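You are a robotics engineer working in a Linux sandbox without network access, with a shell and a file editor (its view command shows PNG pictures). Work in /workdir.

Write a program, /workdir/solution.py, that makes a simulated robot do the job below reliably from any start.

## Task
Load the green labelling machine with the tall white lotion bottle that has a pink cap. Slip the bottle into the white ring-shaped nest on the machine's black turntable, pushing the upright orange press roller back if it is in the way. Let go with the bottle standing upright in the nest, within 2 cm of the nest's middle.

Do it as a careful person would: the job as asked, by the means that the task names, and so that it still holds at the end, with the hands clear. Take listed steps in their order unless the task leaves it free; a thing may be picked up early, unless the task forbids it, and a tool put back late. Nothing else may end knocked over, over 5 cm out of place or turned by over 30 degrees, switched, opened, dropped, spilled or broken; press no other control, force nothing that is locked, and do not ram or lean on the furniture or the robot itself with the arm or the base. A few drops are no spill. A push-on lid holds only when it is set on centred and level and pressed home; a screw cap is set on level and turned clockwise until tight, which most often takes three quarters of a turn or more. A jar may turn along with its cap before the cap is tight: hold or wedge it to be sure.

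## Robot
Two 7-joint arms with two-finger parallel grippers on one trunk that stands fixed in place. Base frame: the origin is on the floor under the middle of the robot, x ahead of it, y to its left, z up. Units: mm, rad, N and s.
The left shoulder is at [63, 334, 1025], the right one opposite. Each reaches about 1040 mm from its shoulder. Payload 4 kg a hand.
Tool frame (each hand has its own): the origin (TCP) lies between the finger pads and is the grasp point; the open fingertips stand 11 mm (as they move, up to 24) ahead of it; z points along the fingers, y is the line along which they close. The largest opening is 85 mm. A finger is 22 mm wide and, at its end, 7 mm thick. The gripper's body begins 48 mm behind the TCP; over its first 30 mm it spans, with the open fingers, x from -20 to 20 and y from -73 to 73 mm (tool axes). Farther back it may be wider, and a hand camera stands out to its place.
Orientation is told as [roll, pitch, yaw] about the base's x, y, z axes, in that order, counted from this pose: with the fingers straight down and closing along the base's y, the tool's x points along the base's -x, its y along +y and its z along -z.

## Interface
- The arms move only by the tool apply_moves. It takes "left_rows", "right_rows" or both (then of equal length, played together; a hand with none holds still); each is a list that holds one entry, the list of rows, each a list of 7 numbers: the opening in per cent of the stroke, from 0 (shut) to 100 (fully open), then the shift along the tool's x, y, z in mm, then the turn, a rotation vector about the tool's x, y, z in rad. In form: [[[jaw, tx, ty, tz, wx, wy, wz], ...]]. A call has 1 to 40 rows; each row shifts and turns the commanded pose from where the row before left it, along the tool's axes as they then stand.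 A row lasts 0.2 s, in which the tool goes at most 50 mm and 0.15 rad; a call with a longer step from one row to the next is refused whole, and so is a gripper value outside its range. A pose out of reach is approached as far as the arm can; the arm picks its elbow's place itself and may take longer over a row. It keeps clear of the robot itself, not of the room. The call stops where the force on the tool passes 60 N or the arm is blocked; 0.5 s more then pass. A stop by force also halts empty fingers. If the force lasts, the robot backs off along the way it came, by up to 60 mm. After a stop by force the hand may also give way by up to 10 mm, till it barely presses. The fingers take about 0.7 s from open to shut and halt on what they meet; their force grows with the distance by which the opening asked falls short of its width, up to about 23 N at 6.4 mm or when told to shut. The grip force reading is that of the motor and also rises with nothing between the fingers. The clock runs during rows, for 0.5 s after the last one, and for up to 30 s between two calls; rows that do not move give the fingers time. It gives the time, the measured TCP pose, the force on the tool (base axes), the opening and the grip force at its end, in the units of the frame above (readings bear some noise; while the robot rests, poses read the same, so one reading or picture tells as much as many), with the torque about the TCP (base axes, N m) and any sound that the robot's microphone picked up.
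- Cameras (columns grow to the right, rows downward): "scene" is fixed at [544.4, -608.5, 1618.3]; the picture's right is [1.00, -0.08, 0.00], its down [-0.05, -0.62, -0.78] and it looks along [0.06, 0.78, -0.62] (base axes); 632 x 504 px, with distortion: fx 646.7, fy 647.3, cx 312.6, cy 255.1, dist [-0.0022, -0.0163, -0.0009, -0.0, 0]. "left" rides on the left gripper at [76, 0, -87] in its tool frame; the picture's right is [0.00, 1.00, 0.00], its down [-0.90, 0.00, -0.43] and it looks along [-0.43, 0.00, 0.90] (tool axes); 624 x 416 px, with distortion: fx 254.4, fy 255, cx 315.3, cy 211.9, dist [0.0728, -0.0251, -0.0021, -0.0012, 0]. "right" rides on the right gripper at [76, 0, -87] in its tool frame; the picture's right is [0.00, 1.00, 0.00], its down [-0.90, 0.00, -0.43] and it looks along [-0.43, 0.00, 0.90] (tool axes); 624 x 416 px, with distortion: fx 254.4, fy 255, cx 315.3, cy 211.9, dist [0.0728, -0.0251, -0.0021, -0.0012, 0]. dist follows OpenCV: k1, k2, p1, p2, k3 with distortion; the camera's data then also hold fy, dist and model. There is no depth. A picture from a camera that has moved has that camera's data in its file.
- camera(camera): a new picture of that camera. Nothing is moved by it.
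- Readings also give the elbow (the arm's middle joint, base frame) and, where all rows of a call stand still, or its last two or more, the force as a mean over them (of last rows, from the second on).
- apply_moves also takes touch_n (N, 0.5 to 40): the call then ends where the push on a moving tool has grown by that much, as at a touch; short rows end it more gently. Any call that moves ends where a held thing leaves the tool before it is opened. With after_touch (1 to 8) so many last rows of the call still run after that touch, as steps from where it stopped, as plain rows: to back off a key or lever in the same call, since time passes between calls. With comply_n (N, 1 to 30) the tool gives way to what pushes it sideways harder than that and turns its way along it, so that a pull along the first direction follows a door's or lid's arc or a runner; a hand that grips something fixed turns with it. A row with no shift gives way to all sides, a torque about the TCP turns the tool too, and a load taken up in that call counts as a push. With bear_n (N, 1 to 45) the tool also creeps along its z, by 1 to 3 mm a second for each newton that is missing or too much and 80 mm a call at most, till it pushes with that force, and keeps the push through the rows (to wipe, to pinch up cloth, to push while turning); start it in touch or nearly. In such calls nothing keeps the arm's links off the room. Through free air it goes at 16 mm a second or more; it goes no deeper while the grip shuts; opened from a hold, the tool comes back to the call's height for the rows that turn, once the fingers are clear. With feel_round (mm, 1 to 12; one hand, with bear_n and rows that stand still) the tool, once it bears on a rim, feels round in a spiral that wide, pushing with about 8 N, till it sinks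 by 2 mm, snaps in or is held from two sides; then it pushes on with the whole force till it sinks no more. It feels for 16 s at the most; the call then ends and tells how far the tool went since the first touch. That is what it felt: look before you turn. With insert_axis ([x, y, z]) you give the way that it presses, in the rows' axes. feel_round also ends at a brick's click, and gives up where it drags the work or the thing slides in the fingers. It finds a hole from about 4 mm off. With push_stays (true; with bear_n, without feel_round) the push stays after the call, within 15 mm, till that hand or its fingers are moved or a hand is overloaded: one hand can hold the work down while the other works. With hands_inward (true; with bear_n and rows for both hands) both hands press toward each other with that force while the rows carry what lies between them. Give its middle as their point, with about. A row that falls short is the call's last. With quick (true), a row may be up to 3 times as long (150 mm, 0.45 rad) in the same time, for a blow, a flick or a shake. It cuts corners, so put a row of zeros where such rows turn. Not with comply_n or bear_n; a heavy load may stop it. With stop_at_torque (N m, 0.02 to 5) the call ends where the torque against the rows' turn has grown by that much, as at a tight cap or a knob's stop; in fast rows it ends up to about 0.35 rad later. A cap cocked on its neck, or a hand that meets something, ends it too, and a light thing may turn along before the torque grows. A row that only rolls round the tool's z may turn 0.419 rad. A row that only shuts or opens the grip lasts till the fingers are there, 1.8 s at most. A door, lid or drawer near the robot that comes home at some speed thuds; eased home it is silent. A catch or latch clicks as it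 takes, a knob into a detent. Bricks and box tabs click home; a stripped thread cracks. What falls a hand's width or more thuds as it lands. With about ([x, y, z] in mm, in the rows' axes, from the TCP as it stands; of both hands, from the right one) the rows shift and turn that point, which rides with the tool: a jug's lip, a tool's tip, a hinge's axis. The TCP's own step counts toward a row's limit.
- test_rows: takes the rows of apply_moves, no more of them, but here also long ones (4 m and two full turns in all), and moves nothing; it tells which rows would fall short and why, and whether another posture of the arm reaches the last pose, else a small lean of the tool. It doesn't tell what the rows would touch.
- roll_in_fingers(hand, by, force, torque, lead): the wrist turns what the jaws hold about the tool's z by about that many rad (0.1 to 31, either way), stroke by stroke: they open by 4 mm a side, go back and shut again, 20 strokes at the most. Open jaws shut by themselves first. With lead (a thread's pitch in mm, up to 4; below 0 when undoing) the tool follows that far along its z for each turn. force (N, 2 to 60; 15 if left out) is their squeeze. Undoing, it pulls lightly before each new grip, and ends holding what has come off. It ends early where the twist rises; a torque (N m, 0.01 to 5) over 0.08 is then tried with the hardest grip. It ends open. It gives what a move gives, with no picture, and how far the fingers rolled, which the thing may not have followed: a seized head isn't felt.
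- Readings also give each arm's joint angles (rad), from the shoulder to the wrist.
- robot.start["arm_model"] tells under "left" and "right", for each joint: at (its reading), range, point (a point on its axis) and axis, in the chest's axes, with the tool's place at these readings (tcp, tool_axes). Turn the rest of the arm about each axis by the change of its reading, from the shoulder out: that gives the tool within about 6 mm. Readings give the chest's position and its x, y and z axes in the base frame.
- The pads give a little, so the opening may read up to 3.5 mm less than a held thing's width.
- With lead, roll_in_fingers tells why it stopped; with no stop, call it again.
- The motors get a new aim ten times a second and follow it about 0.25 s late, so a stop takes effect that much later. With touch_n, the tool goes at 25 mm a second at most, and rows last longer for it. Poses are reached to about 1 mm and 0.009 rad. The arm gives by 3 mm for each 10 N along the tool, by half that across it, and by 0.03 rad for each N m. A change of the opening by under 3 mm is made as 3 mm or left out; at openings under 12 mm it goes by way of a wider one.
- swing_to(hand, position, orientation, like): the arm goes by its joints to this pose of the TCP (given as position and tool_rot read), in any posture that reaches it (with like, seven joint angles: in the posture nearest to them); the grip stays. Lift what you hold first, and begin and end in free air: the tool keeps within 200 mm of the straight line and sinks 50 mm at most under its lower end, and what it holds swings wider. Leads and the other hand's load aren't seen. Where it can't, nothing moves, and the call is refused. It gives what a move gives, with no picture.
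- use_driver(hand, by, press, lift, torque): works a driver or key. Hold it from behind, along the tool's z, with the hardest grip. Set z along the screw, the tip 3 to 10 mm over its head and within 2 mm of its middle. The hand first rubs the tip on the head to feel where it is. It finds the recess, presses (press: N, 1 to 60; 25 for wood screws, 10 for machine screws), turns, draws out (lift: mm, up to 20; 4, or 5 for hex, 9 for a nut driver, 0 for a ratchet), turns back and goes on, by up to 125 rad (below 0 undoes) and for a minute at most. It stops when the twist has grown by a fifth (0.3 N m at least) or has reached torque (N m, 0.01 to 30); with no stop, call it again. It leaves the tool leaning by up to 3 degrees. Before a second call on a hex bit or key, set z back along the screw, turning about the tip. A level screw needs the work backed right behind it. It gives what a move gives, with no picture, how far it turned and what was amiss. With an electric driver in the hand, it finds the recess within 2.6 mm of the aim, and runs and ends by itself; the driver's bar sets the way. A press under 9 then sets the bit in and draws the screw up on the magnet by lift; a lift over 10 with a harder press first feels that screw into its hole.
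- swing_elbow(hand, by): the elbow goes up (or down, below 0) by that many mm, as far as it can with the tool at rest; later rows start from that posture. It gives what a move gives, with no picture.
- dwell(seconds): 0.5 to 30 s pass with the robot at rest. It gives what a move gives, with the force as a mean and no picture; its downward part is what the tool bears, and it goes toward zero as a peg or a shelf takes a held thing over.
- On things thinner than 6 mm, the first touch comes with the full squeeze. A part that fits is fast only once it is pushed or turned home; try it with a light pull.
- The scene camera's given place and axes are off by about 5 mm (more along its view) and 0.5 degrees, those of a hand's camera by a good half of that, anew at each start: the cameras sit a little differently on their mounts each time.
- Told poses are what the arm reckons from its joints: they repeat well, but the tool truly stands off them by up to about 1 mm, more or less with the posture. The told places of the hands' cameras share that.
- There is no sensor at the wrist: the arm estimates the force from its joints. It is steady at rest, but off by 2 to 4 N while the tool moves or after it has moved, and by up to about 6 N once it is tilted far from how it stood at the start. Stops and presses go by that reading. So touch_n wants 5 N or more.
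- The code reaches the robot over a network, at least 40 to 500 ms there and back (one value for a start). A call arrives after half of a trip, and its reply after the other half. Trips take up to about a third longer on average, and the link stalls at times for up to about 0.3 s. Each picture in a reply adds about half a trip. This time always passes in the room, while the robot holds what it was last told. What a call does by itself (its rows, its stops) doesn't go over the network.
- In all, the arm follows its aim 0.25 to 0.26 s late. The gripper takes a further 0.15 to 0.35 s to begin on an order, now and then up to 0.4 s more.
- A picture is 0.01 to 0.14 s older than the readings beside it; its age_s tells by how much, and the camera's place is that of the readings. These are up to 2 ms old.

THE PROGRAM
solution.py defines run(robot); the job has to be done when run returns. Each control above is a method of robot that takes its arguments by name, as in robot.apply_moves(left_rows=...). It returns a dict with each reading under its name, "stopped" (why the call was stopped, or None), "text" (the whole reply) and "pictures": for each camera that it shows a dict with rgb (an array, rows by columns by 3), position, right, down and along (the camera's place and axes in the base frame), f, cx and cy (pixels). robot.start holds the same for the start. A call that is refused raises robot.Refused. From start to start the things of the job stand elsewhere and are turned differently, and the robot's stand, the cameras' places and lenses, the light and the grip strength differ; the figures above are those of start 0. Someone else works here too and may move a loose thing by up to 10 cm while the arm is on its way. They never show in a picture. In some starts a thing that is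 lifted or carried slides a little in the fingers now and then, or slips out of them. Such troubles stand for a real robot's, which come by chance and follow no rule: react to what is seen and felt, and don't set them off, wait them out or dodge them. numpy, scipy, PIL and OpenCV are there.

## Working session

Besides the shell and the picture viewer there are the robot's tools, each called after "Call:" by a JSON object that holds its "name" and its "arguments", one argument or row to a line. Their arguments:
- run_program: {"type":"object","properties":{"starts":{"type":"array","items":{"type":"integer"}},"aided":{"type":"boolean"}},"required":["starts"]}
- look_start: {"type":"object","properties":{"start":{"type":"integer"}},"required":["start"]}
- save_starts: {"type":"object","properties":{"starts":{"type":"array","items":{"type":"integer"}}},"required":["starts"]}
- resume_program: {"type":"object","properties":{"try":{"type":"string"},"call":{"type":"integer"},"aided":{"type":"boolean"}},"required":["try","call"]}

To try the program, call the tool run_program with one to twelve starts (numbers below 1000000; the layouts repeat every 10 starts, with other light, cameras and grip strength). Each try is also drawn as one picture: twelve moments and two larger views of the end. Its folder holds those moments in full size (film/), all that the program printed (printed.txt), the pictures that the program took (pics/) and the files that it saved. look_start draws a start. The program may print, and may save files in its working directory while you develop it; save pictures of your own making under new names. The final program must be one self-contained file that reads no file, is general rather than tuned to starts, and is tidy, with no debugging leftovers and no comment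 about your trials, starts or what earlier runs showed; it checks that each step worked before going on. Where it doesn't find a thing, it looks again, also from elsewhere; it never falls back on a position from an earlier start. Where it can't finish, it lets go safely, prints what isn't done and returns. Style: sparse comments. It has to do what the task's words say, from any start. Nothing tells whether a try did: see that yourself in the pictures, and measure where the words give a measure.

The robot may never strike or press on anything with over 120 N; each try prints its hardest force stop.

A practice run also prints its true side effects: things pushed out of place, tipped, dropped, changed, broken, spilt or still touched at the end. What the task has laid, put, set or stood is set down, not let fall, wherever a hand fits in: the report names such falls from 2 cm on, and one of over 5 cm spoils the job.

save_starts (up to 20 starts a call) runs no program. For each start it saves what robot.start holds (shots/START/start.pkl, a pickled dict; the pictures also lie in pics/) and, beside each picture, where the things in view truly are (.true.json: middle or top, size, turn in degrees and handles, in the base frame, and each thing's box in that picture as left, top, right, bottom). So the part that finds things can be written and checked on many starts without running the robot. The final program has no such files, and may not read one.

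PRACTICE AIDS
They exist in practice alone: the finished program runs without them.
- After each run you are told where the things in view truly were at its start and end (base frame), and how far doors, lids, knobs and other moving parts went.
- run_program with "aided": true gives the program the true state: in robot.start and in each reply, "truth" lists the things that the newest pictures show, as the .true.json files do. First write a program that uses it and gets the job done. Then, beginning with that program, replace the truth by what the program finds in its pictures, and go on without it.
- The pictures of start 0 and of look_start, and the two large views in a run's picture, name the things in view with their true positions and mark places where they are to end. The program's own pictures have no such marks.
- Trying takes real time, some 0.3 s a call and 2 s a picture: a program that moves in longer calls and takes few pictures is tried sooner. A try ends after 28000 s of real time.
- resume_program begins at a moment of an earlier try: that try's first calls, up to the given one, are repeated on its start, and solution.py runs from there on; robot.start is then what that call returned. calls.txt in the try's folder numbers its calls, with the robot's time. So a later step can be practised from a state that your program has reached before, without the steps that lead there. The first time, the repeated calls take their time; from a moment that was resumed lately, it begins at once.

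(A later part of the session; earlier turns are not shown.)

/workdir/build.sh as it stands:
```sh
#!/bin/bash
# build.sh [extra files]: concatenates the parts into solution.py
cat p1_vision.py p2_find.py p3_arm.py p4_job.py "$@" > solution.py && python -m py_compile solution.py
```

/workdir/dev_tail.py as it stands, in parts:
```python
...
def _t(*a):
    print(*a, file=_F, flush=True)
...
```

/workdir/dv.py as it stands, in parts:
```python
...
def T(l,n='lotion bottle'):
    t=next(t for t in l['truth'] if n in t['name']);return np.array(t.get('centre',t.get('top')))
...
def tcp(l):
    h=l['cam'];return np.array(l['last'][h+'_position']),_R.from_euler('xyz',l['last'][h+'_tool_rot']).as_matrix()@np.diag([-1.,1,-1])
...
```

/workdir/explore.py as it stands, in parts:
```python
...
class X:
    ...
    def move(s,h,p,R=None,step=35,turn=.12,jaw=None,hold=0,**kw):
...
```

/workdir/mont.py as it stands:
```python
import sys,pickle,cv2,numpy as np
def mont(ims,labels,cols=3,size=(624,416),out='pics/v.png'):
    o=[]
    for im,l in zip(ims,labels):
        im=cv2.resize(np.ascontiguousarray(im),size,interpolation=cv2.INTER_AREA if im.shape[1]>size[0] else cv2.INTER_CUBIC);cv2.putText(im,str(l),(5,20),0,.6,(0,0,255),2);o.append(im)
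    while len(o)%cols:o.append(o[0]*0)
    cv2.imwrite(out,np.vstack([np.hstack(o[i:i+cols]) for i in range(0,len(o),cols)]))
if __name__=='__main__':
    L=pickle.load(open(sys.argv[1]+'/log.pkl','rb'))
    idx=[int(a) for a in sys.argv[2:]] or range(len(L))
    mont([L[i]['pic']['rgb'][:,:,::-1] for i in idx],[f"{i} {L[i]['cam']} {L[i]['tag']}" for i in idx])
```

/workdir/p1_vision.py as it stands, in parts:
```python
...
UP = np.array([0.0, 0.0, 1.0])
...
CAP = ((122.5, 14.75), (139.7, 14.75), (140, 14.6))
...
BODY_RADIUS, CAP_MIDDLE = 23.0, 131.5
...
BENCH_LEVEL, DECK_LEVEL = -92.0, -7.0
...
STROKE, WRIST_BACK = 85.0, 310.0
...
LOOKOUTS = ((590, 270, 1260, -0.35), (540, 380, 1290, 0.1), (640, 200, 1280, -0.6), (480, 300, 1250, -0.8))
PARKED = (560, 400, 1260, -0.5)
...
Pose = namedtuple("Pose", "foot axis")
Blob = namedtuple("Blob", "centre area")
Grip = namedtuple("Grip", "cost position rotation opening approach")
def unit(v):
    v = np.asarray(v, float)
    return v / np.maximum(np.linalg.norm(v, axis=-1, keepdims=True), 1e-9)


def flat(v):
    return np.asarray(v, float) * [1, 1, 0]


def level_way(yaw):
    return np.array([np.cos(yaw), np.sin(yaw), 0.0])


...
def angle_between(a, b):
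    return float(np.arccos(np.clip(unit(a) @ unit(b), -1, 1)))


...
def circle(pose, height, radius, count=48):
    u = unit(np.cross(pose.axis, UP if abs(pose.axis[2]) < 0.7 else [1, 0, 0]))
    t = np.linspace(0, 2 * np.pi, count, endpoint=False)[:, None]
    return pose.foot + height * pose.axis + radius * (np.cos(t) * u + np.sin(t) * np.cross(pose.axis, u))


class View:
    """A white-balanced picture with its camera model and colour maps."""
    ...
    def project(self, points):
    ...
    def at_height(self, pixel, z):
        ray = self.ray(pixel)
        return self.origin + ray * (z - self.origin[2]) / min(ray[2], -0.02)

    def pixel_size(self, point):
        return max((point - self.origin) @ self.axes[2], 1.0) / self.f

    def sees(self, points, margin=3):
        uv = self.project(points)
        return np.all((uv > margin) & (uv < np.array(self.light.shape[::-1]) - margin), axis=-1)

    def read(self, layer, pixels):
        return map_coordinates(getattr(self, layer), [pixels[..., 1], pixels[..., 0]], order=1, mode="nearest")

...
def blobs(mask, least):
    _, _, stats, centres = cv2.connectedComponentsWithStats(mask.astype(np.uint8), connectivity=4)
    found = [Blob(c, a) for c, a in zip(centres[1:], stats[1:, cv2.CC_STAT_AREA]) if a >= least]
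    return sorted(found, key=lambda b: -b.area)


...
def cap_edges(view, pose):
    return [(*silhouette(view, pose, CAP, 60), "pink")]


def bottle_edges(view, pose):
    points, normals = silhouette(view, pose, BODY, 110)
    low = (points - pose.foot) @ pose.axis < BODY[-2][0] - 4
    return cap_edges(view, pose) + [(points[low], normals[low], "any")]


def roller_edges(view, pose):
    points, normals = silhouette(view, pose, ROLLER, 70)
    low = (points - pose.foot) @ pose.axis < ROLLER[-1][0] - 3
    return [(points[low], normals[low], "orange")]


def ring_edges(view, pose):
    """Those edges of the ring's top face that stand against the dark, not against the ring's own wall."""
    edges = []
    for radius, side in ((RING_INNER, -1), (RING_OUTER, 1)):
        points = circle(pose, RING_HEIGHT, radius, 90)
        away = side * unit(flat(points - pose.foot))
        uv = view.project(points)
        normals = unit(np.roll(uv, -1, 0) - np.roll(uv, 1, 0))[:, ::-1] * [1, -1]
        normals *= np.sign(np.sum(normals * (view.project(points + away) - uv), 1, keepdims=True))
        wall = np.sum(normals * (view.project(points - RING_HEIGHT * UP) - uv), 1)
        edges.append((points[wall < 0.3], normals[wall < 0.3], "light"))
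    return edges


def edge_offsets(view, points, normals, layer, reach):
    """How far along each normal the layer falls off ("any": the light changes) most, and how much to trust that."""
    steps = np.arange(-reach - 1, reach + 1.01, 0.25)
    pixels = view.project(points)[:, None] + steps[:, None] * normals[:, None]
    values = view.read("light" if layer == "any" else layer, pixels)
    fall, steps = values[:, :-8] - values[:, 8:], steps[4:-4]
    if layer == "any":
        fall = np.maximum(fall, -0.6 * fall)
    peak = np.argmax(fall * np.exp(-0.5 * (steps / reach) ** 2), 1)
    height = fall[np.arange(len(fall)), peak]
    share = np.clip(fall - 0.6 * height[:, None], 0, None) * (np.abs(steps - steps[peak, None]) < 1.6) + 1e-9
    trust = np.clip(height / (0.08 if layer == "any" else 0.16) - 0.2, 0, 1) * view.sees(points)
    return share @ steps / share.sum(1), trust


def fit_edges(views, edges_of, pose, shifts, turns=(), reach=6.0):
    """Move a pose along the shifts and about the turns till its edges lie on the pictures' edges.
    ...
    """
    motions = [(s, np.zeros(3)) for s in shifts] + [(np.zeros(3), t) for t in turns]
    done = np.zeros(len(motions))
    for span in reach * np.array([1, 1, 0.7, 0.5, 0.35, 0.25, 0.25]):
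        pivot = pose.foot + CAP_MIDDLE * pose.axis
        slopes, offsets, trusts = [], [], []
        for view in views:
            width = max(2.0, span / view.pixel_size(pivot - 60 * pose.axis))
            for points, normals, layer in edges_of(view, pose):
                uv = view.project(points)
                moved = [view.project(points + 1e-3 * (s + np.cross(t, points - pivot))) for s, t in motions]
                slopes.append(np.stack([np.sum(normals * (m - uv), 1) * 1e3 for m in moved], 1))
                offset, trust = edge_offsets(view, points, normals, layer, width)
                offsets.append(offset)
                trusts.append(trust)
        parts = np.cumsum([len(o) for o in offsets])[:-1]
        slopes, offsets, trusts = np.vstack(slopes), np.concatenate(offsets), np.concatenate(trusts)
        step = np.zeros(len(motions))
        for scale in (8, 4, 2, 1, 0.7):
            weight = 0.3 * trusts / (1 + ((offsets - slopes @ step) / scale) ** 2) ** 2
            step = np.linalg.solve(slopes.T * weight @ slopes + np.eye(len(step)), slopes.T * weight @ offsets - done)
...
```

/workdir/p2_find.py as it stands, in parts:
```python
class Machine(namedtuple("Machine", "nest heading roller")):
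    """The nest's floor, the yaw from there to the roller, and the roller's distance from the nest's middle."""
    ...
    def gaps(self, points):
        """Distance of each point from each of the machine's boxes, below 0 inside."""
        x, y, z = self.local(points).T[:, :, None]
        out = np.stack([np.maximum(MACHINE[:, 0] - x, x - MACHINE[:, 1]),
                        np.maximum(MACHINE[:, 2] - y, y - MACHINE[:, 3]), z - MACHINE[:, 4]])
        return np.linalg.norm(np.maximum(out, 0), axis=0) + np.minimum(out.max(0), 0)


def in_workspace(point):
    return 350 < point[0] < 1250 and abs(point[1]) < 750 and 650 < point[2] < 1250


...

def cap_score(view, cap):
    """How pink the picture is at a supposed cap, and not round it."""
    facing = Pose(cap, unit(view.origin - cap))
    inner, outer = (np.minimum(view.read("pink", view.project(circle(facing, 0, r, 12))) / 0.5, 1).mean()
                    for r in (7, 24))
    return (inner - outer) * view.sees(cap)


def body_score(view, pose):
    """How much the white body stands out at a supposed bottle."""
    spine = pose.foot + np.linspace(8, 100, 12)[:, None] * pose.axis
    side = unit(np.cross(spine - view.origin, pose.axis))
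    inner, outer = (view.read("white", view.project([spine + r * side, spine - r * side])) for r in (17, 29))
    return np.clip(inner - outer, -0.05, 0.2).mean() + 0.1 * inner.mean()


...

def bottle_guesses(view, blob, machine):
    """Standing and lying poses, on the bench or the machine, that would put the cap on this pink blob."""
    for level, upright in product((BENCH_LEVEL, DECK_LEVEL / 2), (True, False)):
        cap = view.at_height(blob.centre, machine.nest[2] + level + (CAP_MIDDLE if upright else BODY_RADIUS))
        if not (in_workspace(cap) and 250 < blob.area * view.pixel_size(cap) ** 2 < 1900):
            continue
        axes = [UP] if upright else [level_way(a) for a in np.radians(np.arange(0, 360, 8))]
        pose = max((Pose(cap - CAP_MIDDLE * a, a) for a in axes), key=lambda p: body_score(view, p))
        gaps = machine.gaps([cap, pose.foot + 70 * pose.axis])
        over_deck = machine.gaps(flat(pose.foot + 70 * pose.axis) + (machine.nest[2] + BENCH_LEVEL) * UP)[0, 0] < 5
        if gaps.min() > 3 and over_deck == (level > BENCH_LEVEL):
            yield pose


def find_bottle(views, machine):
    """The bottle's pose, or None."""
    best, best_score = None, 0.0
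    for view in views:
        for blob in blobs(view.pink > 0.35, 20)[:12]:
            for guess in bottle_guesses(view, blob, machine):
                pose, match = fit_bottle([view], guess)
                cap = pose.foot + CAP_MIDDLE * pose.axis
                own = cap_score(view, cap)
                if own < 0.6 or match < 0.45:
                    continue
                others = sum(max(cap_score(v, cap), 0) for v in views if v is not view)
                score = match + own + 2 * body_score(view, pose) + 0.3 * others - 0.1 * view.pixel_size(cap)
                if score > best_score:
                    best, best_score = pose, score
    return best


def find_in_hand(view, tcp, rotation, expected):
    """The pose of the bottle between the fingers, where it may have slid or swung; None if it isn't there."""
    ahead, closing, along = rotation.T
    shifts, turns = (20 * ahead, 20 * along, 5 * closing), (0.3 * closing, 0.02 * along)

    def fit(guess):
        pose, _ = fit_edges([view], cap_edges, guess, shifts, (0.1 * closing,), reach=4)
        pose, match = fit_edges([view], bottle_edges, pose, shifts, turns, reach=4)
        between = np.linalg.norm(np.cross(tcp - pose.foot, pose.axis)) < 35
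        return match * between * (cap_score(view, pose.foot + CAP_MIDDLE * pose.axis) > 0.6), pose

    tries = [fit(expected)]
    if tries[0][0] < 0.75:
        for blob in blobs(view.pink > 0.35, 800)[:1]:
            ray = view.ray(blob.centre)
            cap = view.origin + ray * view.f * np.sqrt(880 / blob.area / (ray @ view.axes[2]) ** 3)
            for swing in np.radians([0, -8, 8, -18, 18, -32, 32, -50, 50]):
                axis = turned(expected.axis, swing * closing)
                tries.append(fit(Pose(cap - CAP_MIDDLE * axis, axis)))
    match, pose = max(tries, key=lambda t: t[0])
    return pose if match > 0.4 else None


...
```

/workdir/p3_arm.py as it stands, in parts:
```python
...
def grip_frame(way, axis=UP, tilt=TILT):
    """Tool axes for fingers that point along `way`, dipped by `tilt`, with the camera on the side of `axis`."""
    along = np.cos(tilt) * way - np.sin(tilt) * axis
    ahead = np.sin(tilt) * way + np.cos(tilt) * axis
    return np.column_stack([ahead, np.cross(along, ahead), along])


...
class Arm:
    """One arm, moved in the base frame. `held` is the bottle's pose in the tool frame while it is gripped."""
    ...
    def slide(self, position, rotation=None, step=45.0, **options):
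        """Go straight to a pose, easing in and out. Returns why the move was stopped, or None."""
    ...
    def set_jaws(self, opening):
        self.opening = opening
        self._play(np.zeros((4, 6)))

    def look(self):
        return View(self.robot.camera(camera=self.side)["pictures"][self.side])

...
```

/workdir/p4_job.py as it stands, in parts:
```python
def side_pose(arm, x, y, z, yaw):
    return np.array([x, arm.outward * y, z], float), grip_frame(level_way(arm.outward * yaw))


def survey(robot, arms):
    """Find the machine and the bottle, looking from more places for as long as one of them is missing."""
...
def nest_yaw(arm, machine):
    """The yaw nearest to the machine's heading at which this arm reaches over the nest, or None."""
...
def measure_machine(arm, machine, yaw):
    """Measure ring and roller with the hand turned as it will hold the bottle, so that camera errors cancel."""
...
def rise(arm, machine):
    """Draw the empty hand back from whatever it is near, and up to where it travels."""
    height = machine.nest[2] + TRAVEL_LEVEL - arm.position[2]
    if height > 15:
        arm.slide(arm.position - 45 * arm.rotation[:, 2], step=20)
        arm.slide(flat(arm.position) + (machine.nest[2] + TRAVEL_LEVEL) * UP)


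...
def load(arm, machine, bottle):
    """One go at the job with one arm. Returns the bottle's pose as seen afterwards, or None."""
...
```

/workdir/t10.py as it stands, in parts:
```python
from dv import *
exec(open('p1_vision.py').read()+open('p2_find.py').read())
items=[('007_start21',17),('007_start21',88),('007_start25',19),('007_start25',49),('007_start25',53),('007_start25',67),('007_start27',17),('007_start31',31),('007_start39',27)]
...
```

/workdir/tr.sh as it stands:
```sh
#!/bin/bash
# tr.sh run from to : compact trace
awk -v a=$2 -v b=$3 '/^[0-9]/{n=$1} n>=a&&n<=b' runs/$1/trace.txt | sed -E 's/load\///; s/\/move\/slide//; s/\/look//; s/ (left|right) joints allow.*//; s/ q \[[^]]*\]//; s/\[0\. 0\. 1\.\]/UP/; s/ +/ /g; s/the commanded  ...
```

View /workdir/pics/v.png

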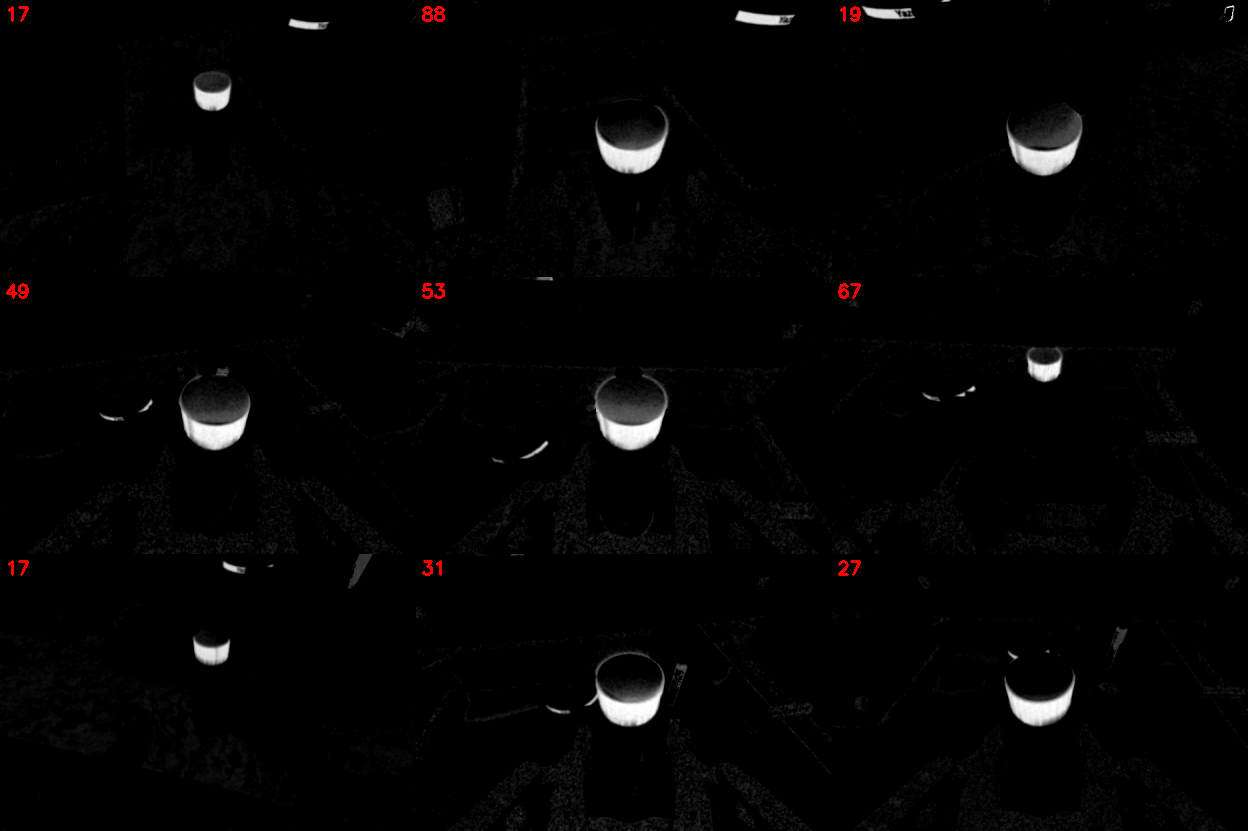

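```bash
cd /workdir && python - <<'E'
s=open('p1_vision.py').read()
s=s.replace('''Blob = namedtuple("Blob", "centre area")''','''Blob = namedtuple("Blob", "centre area width")''')
s=s.replace('''    found = [Blob(c, a) for c, a in zip(centres[1:], stats[1:, cv2.CC_STAT_AREA]) if a >= least]
    return sorted(found, key=lambda b: -b.area)''','''    found = [Blob(c, s[cv2.CC_STAT_AREA], s[cv2.CC_STAT_WIDTH]) for c, s in zip(centres[1:], stats[1:])]
    return sorted((b for b in found if b.area >= least), key=lambda b: -b.area)''')
s=s.replace('''CAP, 60), "pink")]''','''CAP, 60), (("pink", 1), ("light", 0.6)))]''')
s=s.replace('''normals[low], "any")]''','''normals[low], (("light", 2), ("light", -1.2)))]''')
s=s.replace('''normals[low], "orange")]''','''normals[low], (("orange", 1),))]''')
s=s.replace('''normals[wall < 0.3], "light"))''','''normals[wall < 0.3], (("light", 1),)))''')
s=s.replace('''def edge_offsets(view, points, normals, layer, reach):
    """How far along each normal the layer falls off ("any": the light changes) most, and how much to trust that."""''','''def edge_offsets(view, points, normals, layers, reach):
    """How far along each normal one of the weighted layers falls off most, and how much to trust that."""''')
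s=s.replace('''    values = view.read("light" if layer == "any" else layer, pixels)
    fall, steps = values[:, :-8] - values[:, 8:], steps[4:-4]
    if layer == "any":
        fall = np.maximum(fall, -0.6 * fall)
''','''    values = np.array([weight * view.read(layer, pixels) for layer, weight in layers])
    fall, steps = (values[..., :-8] - values[..., 8:]).max(0), steps[4:-4]
''')
s=s.replace('''height / (0.08 if layer == "any" else 0.16) - 0.2''','''height / 0.16 - 0.2''')
s=s.replace("for points, normals, layer in edges_of","for points, normals, layers in edges_of").replace("edge_offsets(view, points, normals, layer, width)","edge_offsets(view, points, normals, layers, width)")
open('p1_vision.py','w').write(s)
s=open('p2_find.py').read()
a=s.index('def cap_score');b=s.index('def body_score')
s=s[:a]+'''def cap_score(view, cap):
    """How pink the picture is at a supposed cap, and not round it. Glare may whiten the greater part of it."""
    facing = Pose(cap, unit(view.origin - cap))
    pixels = view.project([circle(facing, 0, r, 12) for r in (6, 11, 24)])
    pink = np.minimum(view.read("pink", pixels) / 0.5, 1)
    glare = np.clip((view.read("light", pixels) - 0.75) / 0.2, 0, 1)
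    inner = np.maximum(pink, glare)[:2].mean() * min(pink[:2].mean() / 0.2, 1)
    return (inner - pink[2].mean()) * view.sees(cap)


'''+s[b:]
a=s.index('def bottle_guesses');b=s.index('def find_bottle')
s=s[:a]+'''def cap_places(view, spot):
    """Where a cap's middle is if all of it shows pink at this spot, or only its shaded side."""
    return spot, spot + 11 * unit(flat(spot - view.origin))


def bottle_guesses(view, blob, machine):
    """Standing and lying poses, on the bench or the machine, that would put the cap on this pink blob."""
    for level, upright in product((BENCH_LEVEL, DECK_LEVEL / 2), (True, False)):
        spot = view.at_height(blob.centre, machine.nest[2] + level + (CAP_MIDDLE if upright else BODY_RADIUS))
        if not (in_workspace(spot) and 120 < blob.area * view.pixel_size(spot) ** 2 < 1900):
            continue
        axes = [UP] if upright else [level_way(a) for a in np.radians(np.arange(0, 360, 8))]
        for cap in cap_places(view, spot):
            pose = max((Pose(cap - CAP_MIDDLE * a, a) for a in axes), key=lambda p: body_score(view, p))
            middle = pose.foot + 70 * pose.axis
            over_deck = machine.gaps(flat(middle) + (machine.nest[2] + BENCH_LEVEL) * UP)[0, 0] < 5
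            if machine.gaps([cap, middle]).min() > 3 and over_deck == (level > BENCH_LEVEL):
                yield pose


'''+s[b:]
s=s.replace('''        for blob in blobs(view.pink > 0.35, 800)[:1]:
            ray = view.ray(blob.centre)
            cap = view.origin + ray * view.f * np.sqrt(880 / blob.area / (ray @ view.axes[2]) ** 3)
            for swing in np.radians([0, -8, 8, -18, 18, -32, 32, -50, 50]):
''','''        for blob in blobs(view.pink > 0.35, 400)[:1]:
            ray = view.ray(blob.centre)
            spot = view.origin + ray * view.f * 2 * CAP[0][1] / blob.width / (ray @ view.axes[2])
            for cap, swing in product(cap_places(view, spot), np.radians([0, -8, 8, -18, 18, -32, 32, -50, 50])):
''')
open('p2_find.py','w').write(s)
E
cat > t11.py <<'E'
from dv import *
import sys,time
from multiprocessing import Pool
exec(open('p1_vision.py').read()+open('p2_find.py').read())
def one(f):
    name=f.split('/')[1];L=pickle.load(open(f,'rb'));out=[]
    n=next((T(l,'nest') for l in L if l['truth'] and any('nest' in t['name'] for t in l['truth'])),None)
    if n is None: return out
    M=Machine(n,0,44)
    for l in L:
        t=next((t for t in l['truth'] if t['name']=='lotion bottle'),None)
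        if t is None or l['cam']=='scene' or 'measure' in l['tag']: continue
        b=np.array(t['centre']);v=View(l['pic']);t0=time.time()
        if 'check_hold' in l['tag'] or l['tag'].endswith('take/look'):
            P,R=tcp(l);kind='hand';B=find_in_hand(v,P,R,Pose(b-70*UP+[2,2,3],UP))
        else:
            if not v.sees(b+60*UP): continue
            kind='survey' if 'survey' in l['tag'] else 'near';B=find_bottle([v],M)
        e=None if B is None else B.foot+70*B.axis-b
        m=None if B is None else fit_edges([v],bottle_edges,B,np.eye(3)*.01,reach=2)[1]
        out.append((kind,name,l['n'],e,m,None if B is None else cap_score(v,B.foot+CAP_MIDDLE*B.axis),None if B is None else np.degrees(angle_between(B.axis,UP))-t['tilt'],time.time()-t0))
    return out
if __name__=='__main__':
    fs=[f for p in sys.argv[1:] for f in sorted(glob.glob(f'runs/{p}/log.pkl'))]
    res=sum(Pool(8).map(one,fs),[])
    for k in('survey','near','hand'):
        r=[x for x in res if x[0]==k];ok=[x for x in r if x[3] is not None]
        print(k,len(r),'missed',[(x[1],x[2]) for x in r if x[3] is None][:14],len(r)-len(ok))
        print('  bad',[(x[1],x[2],x[3].round(),round(x[6])) for x in ok if np.linalg.norm(x[3])>(14 if k=='survey' else 9) or abs(x[6])>2.5][:10])
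        print('  match',np.percentile([x[4] for x in ok],[0,2,10,50]),'cap',np.percentile([x[5] for x in ok],[0,2,10,50]),'err',np.mean([x[3] for x in ok],0),np.std([x[3] for x in ok],0),'t',np.max([x[7] for x in r]).round(1))
E
nproc; OMP_NUM_THREADS=1 python t11.py '00[67]_*'
```

```text
2
survey 80 missed [('007_start27', 4), ('007_start27', 24), ('007_start29', 4), ('007_start39', 4)] 4
  bad [('006_start8', 4, array([ 29., -41.,  44.]), 90), ('007_start25', 85, array([-9., 12.,  7.]), 0), ('007_start25', 101, array([-9., 10.,  5.]), 0), ('007_start25', 117, array([-9., 12.,  7.]), 0), ('007_start25', 133, array([-9., 11.,  7.]), 0), ('007_start25', 137, array([-7., 14.,  8.]), 0), ('007_start25', 149, array([-9., 11.,  7.]), 0), ('007_start25', 153, array([-8., 14.,  8.]), 0)]
  match [0.56 0.61 0.82 0.9 ] cap [0.9  0.91 0.93 0.98] err [0.89 1.08 2.73] [5.16 7.12 5.76] t 1.5
near 69 missed [] 0
  bad [('006_start4', 13, array([-3.,  6.,  6.]), 0), ('007_start22', 13, array([-3., -1.,  8.]), 0)]
  match [0.78 0.83 0.86 0.96] cap [0.86 0.91 0.97 0.99] err [-0.03  0.56  2.42] [2.04 2.01 2.51] t 1.7
hand 138 missed [] 0
  bad []
  match [0.81 0.83 0.86 0.95] cap [0.9  0.94 0.98 0.99] err [0.97 0.26 0.12] [1.89 2.09 2.37] t 2.2
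```

```bash
cd /workdir && cat > dev_roller.py <<'E'
def _before(robot):
    arms = [Arm(robot, s) for s in ("left", "right")]
    machine, bottle = survey(robot, arms)
    arm = arms[0]
    arms[1].slide(*side_pose(arms[1], *PARKED))
    for rows in ([[100,0,0,50,0,0,0],[100,0,0,0,0,0,1.0]], [[100,0,0,50,0,0,0],[100,0,0,500,0,0,0]], [[100,0,0,0,0,0,3.0],[100,0,0,0,0,0,1.0]]):
        r = robot._r.test_rows(left_rows=[rows]); _t({k: v for k, v in r.items() if k != "pictures"})
    yaw = nest_yaw(arm, machine)
    machine = measure_machine(arm, machine, yaw)
    way = level_way(machine.heading)
    arm.set_jaws(36)
    arm.move(machine.nest + 86 * UP + 0 * way, grip_frame(way))
    arm.slide(machine.nest + 86 * UP + 30 * way, step=8, touch_n=8)
    arm.set_jaws(0)
    arm.slide(arm.position - 24 * way, step=4)
    arm.look()
    arm.set_jaws(36)
    arm.slide(arm.position - 60 * way + 40 * UP)
    arm.set_jaws(STROKE)
    rise(arm, machine)
    arm.swing(*side_pose(arm, *LOOKOUTS[0]))
    robot.start = {**robot.start, **robot.last}
E
./build.sh dev_tail.py dev_roller.py
cat > ev.py <<'E'
import sys,re,glob
# events per run: moved bottle, slides, slips
for f in sorted(g for p in sys.argv[1:] for g in glob.glob(f'runs/{p}/trace.txt')):
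    t=open(f).read()
    pre=re.findall(r'cam \w+ (?:survey|load/clear|load/take)\S* (\[[^\]]*\])',t);u=[]
    for p in pre:
        v=[float(x) for x in p[1:-1].split(',')]
        if not u or max(abs(a-b) for a,b in zip(v,u[-1]))>6: u.append(v)
    g=[round(float(x)) for x in re.findall(r'grip (\S+) tilt',t)]
    print(f.split('/')[1],u if len(u)>1 else '',g,'SLIP'*t.count('held thing left'))
E
python ev.py '00[67]_*'
```

```text
006_start0  [82, 83, 83, 83, 83, 82, 82, 83, 82, 83, 83] 
006_start4  [82, 84, 83, 83, 84, 83, 84, 84, 84, 83, 84, 83] 
006_start8  [89, 90, 91, 90, 90, 91, 90, 90, 91, 90, 90] 
007_start21  [83, 85, 84, 82, 84, 84, 84, 84, 84, 84, 85, 85, 85, 84] SLIPSLIP
007_start22  [82, 83, 82, 83, 83, 84, 84, 84, 83, 84, 84, 84, 84] SLIPSLIP
007_start23  [80, 82, 83, 83, 83, 83, 82, 82, 82, 82, 82, 82] 
007_start25 [[640.0, 1.0, 960.0], [809.0, -124.0, 1052.0]] [82, 86, 83, 84, 83, 83, 83, 83, 84, 82] 
007_start26  [82, 84, 84, 84, 84, 83, 83, 84, 84, 83, 83] 
007_start27  [82, 84, 84, 83, 83, 83, 83, 83, 83] 
007_start29  [82, 83, 84, 84, 83, 83, 83, 83, 82, 83] 
007_start31  [82, 84, 84, 84, 84, 83, 85, 84, 84, 84] 
007_start39  [81, 82, 82, 82, 82, 82, 81, 81, 82] 
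```

Call:
{"name": "run_program", "arguments": {
  "starts": [0],
  "aided": true
}}

```text
start 0: the program ran to its end; ended at 107 s after 69 calls; force stops 0; side effects: none; picture: runs/008_start0/film.png
truly, at the start (base frame, mm): lotion bottle middle [944.0, 210.0, 960.0], turned 65.0 degrees; bottle labeller turntable nest top [809.0, -125.0, 982.0], turned -90.0 degrees
truly, at the end (base frame, mm): lotion bottle middle [809.0, -125.0, 1052.0], turned 75.0 degrees; bottle labeller turntable nest top [809.0, -125.0, 982.0], turned -90.0 degrees; bottle labeller press roller middle [856.0, -125.0, 1049.0], slid to -0.0 (shut 0.0, open 26.0); bottle labeller turntable middle [809.0, -125.0, 982.0], turned to -0.0 degrees (shut 0.0, open 360.0); bottle labeller crank middle [809.0, -294.0, 981.0], turned to -0.0 degrees (shut 0.0, open 360.0); bottle labeller middle [859.0, -80.0, 997.0], turned -90.0 degrees; fitted label roll middle [899.0, 30.0, 1000.0], turned -90.0 degrees; blister sealer power switch middle [790.0, -565.0, 952.0], turned to -0.0 degrees (shut 0.0, open 24.0)
truly, parts that move: checkweigher power switch turns from 0 (shut) to 24 (open) degrees: -0 at the start, -0 to -0 on the way, -0 at the end; checkweigher tare key slides from 0 (shut) to 3 (open) mm: -0 at the start, -0 to -0 on the way, -0 at the end; bottle labeller crank turns from 0 (shut) to 360 (open) degrees: -0 at the start, -0 to -0 on the way, -0 at the end; bottle labeller press roller slides from 0 (shut) to 26 (open) mm: -0 at the start, -0 to 23.9 on the way, -0 at the end; bottle labeller turntable turns from 0 (shut) to 360 (open) degrees: -0 at the start, -0 to -0 on the way, -0 at the end; blister sealer temp dial turns from 0 (shut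) to 70 (open) degrees: 0 at the start, 0 to 0 on the way, 0 at the end; blister sealer power switch turns from 0 (shut) to 24 (open) degrees: -0 at the start, -0 to -0 on the way, -0 at the end; narrow labelling cabinet drawer slides from 0 (shut) to 360 (open) mm: 0 at the start, 0 to 0 on the way, 0 at the end
Done: the bottle stands in the nest.
```

```bash
cd /workdir && grep -E "^\{" runs/008_start0/trace.txt | cut -c1-700; ./tr.sh 008_start0 13 42 130 | grep -vE "survey|find_nest|cam "
```

```text
{'stopped': None, 'text': 'every row is in reach', 'every row is in reach': '', 'truth': [{'name': 'lotion bottle', 'centre': [944.0, 210.0, 960.0], 'size': [46.0, 46.0, 140.0], 'yaw': 65.0, 'tilt': 0, 'foot_top_z': [890.0, 1030.0]}, {'name': 'bottle labeller turntable nest', 'top': [809.0, -125.0, 982.0], 'size': [50.0, 50.0], 'yaw': -90.0}, {'name': 'bottle labeller crank', 'centre': [809.0, -294.0, 981.0], 'handles': [[809.0, -315.0, 990.0]], 'moves': 'turns', 'axis': [0.0, -1.0, 0.0], 'pivot': [809.0, -265.0, 950.0], 'now': -0.0, 'shut_open': [0.0, 360.0]}, {'name': 'blister sealer temp dial', 'centre': [782.0, -500.0, 956.0], 'handles': [[780.0, -500.0, 958.0]], 'moves': 'turns', 'axis'
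{'stopped': None, 'text': 'left hand would fall short: row 2 (row 2: joint 4 at its end (1 is at the shoulder); short by 29.0 mm and 0.0 rad; no clear posture reaches the last pose from here)', 'left hand would fall short': 'row 2 (row 2: joint 4 at its end (1 is at the shoulder); short by 29.0 mm and 0.0 rad; no clear posture reaches the last pose from here)', 'truth': [{'name': 'lotion bottle', 'centre': [944.0, 210.0, 960.0], 'size': [46.0, 46.0, 140.0], 'yaw': 65.0, 'tilt': 0, 'foot_top_z': [890.0, 1030.0]}, {'name': 'bottle labeller turntable nest', 'top': [809.0, -125.0, 982.0], 'size': [50.0, 50.0], 'yaw': -90.0}, {'name': 'bottle labeller crank', 'centre': [809.0, -294.0, 981.0], 'ha
{'stopped': None, 'text': 'left hand would fall short: row 2 (row 2: joint 7 at its end (1 is at the shoulder); short by 0.0 mm and 0.105 rad; another posture of the arm reaches the last pose)', 'left hand would fall short': 'row 2 (row 2: joint 7 at its end (1 is at the shoulder); short by 0.0 mm and 0.105 rad; another posture of the arm reaches the last pose)', 'truth': [{'name': 'lotion bottle', 'centre': [944.0, 210.0, 960.0], 'size': [46.0, 46.0, 140.0], 'yaw': 65.0, 'tilt': 0, 'foot_top_z': [890.0, 1030.0]}, {'name': 'bottle labeller turntable nest', 'top': [809.0, -125.0, 982.0], 'size': [50.0, 50.0], 'yaw': -90.0}, {'name': 'bottle labeller crank', 'centre': [809.0, -294.0, 981.0], '
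13 32.2 l _before/set_jaws [ 840.9 -124.9 1066.9] F [ 1. -3. -0.] w 16.0 
14 34.7 l _before/slide [ 817. -124.9 1067.1] F [ 2. -2. -0.] w 16.0 
16 36.8 l _before/set_jaws [ 817.1 -124.9 1067.2] F [ 2. -2. -0.] w 36.0 
17 38.0 l _before/slide [ 757.1 -124.4 1107.6] F [ 1. -2. -1.] w 36.0 
18 40.1 l _before/set_jaws [ 756.4 -124.7 1107.1] F [ 1. -2. 0.] w 85.2 
19 41.5 l _before/rise/slide [ 715.5 -125.3 1126.7] F [ 1. -3. 0.] w 85.2 
20 42.4 l _before/rise/slide [ 716.6 -125.1 1156.3] F [ 1. -3. -0.] w 85.2 
21 49.3 l _before/swing [ 590.1 269.9 1260.3] F [ 0. -2. -1.] w 85.2 
 = find_machine [ 812.21 -123.29 979.66] 0.02676468710989739 43.45666498825445 
 = find_bottle [945.65 216.41 892.07] UP 
26 54.5 r slide [ 560.7 -400.3 1260.8] F [ 2. -0. 1.] w 85.2 
27 59.7 l clear_nest/measure_machine [ 742.4 -125.6 1160. ] F [-0. 1. -0.] w 85.2 
 = find_machine [ 811.29 -123.64 981.34] 0.005986444865642354 44.75492710227426 
29 61.0 l clear_nest/measure_machine [ 786.2 -123.7 1102.4] F [ 0. -2. -0.] w 85.2 
 = find_machine [ 811.32 -123.79 981.24] 0.003948278209169891 44.508433027630424 
31 62.6 l take/reach_for/rise/slide [ 745. -124.8 1122.1] F [ 3. -2. -2.] w 85.2 
32 63.6 l take/reach_for/rise/slide [ 745. -125.2 1155.2] F [ 2. -2. -0.] w 85.2 
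33 66.7 l take/reach_for [ 865.4 228.1 1157.2] F [-0. -4. 0.] w 85.2 
 = find_bottle [945.82 211.73 894.24] UP 
35 69.1 l take/reach_for [ 866.7 221.5 1070.9] F [ 1. -2. -1.] w 85.2 
 = find_bottle [946.06 211.37 892.65] UP 
37 70.6 l take/reach_for [ 867.4 223.5 1004.8] F [-1. -2. 1.] w 85.2 
 = find_bottle [946.23 210.89 890.98] UP 
39 75.0 l take/reach_for [940.7 211.1 972. ] F [-1. -2. -0.] w 85.2 
 = find_in_hand [946.28 210.78 891.08] [-0. -0. 1.] grip 80.9 tilt [-0.21 -0.11]
41 77.3 l take/set_jaws [941.1 210.9 972.9] F [-0. -1. -1.] w 43.9 
 = find_in_hand [947.81 211.08 890.18] [-0. -0. 1.] grip 82.7 tilt [-0.06 -0.18]
```

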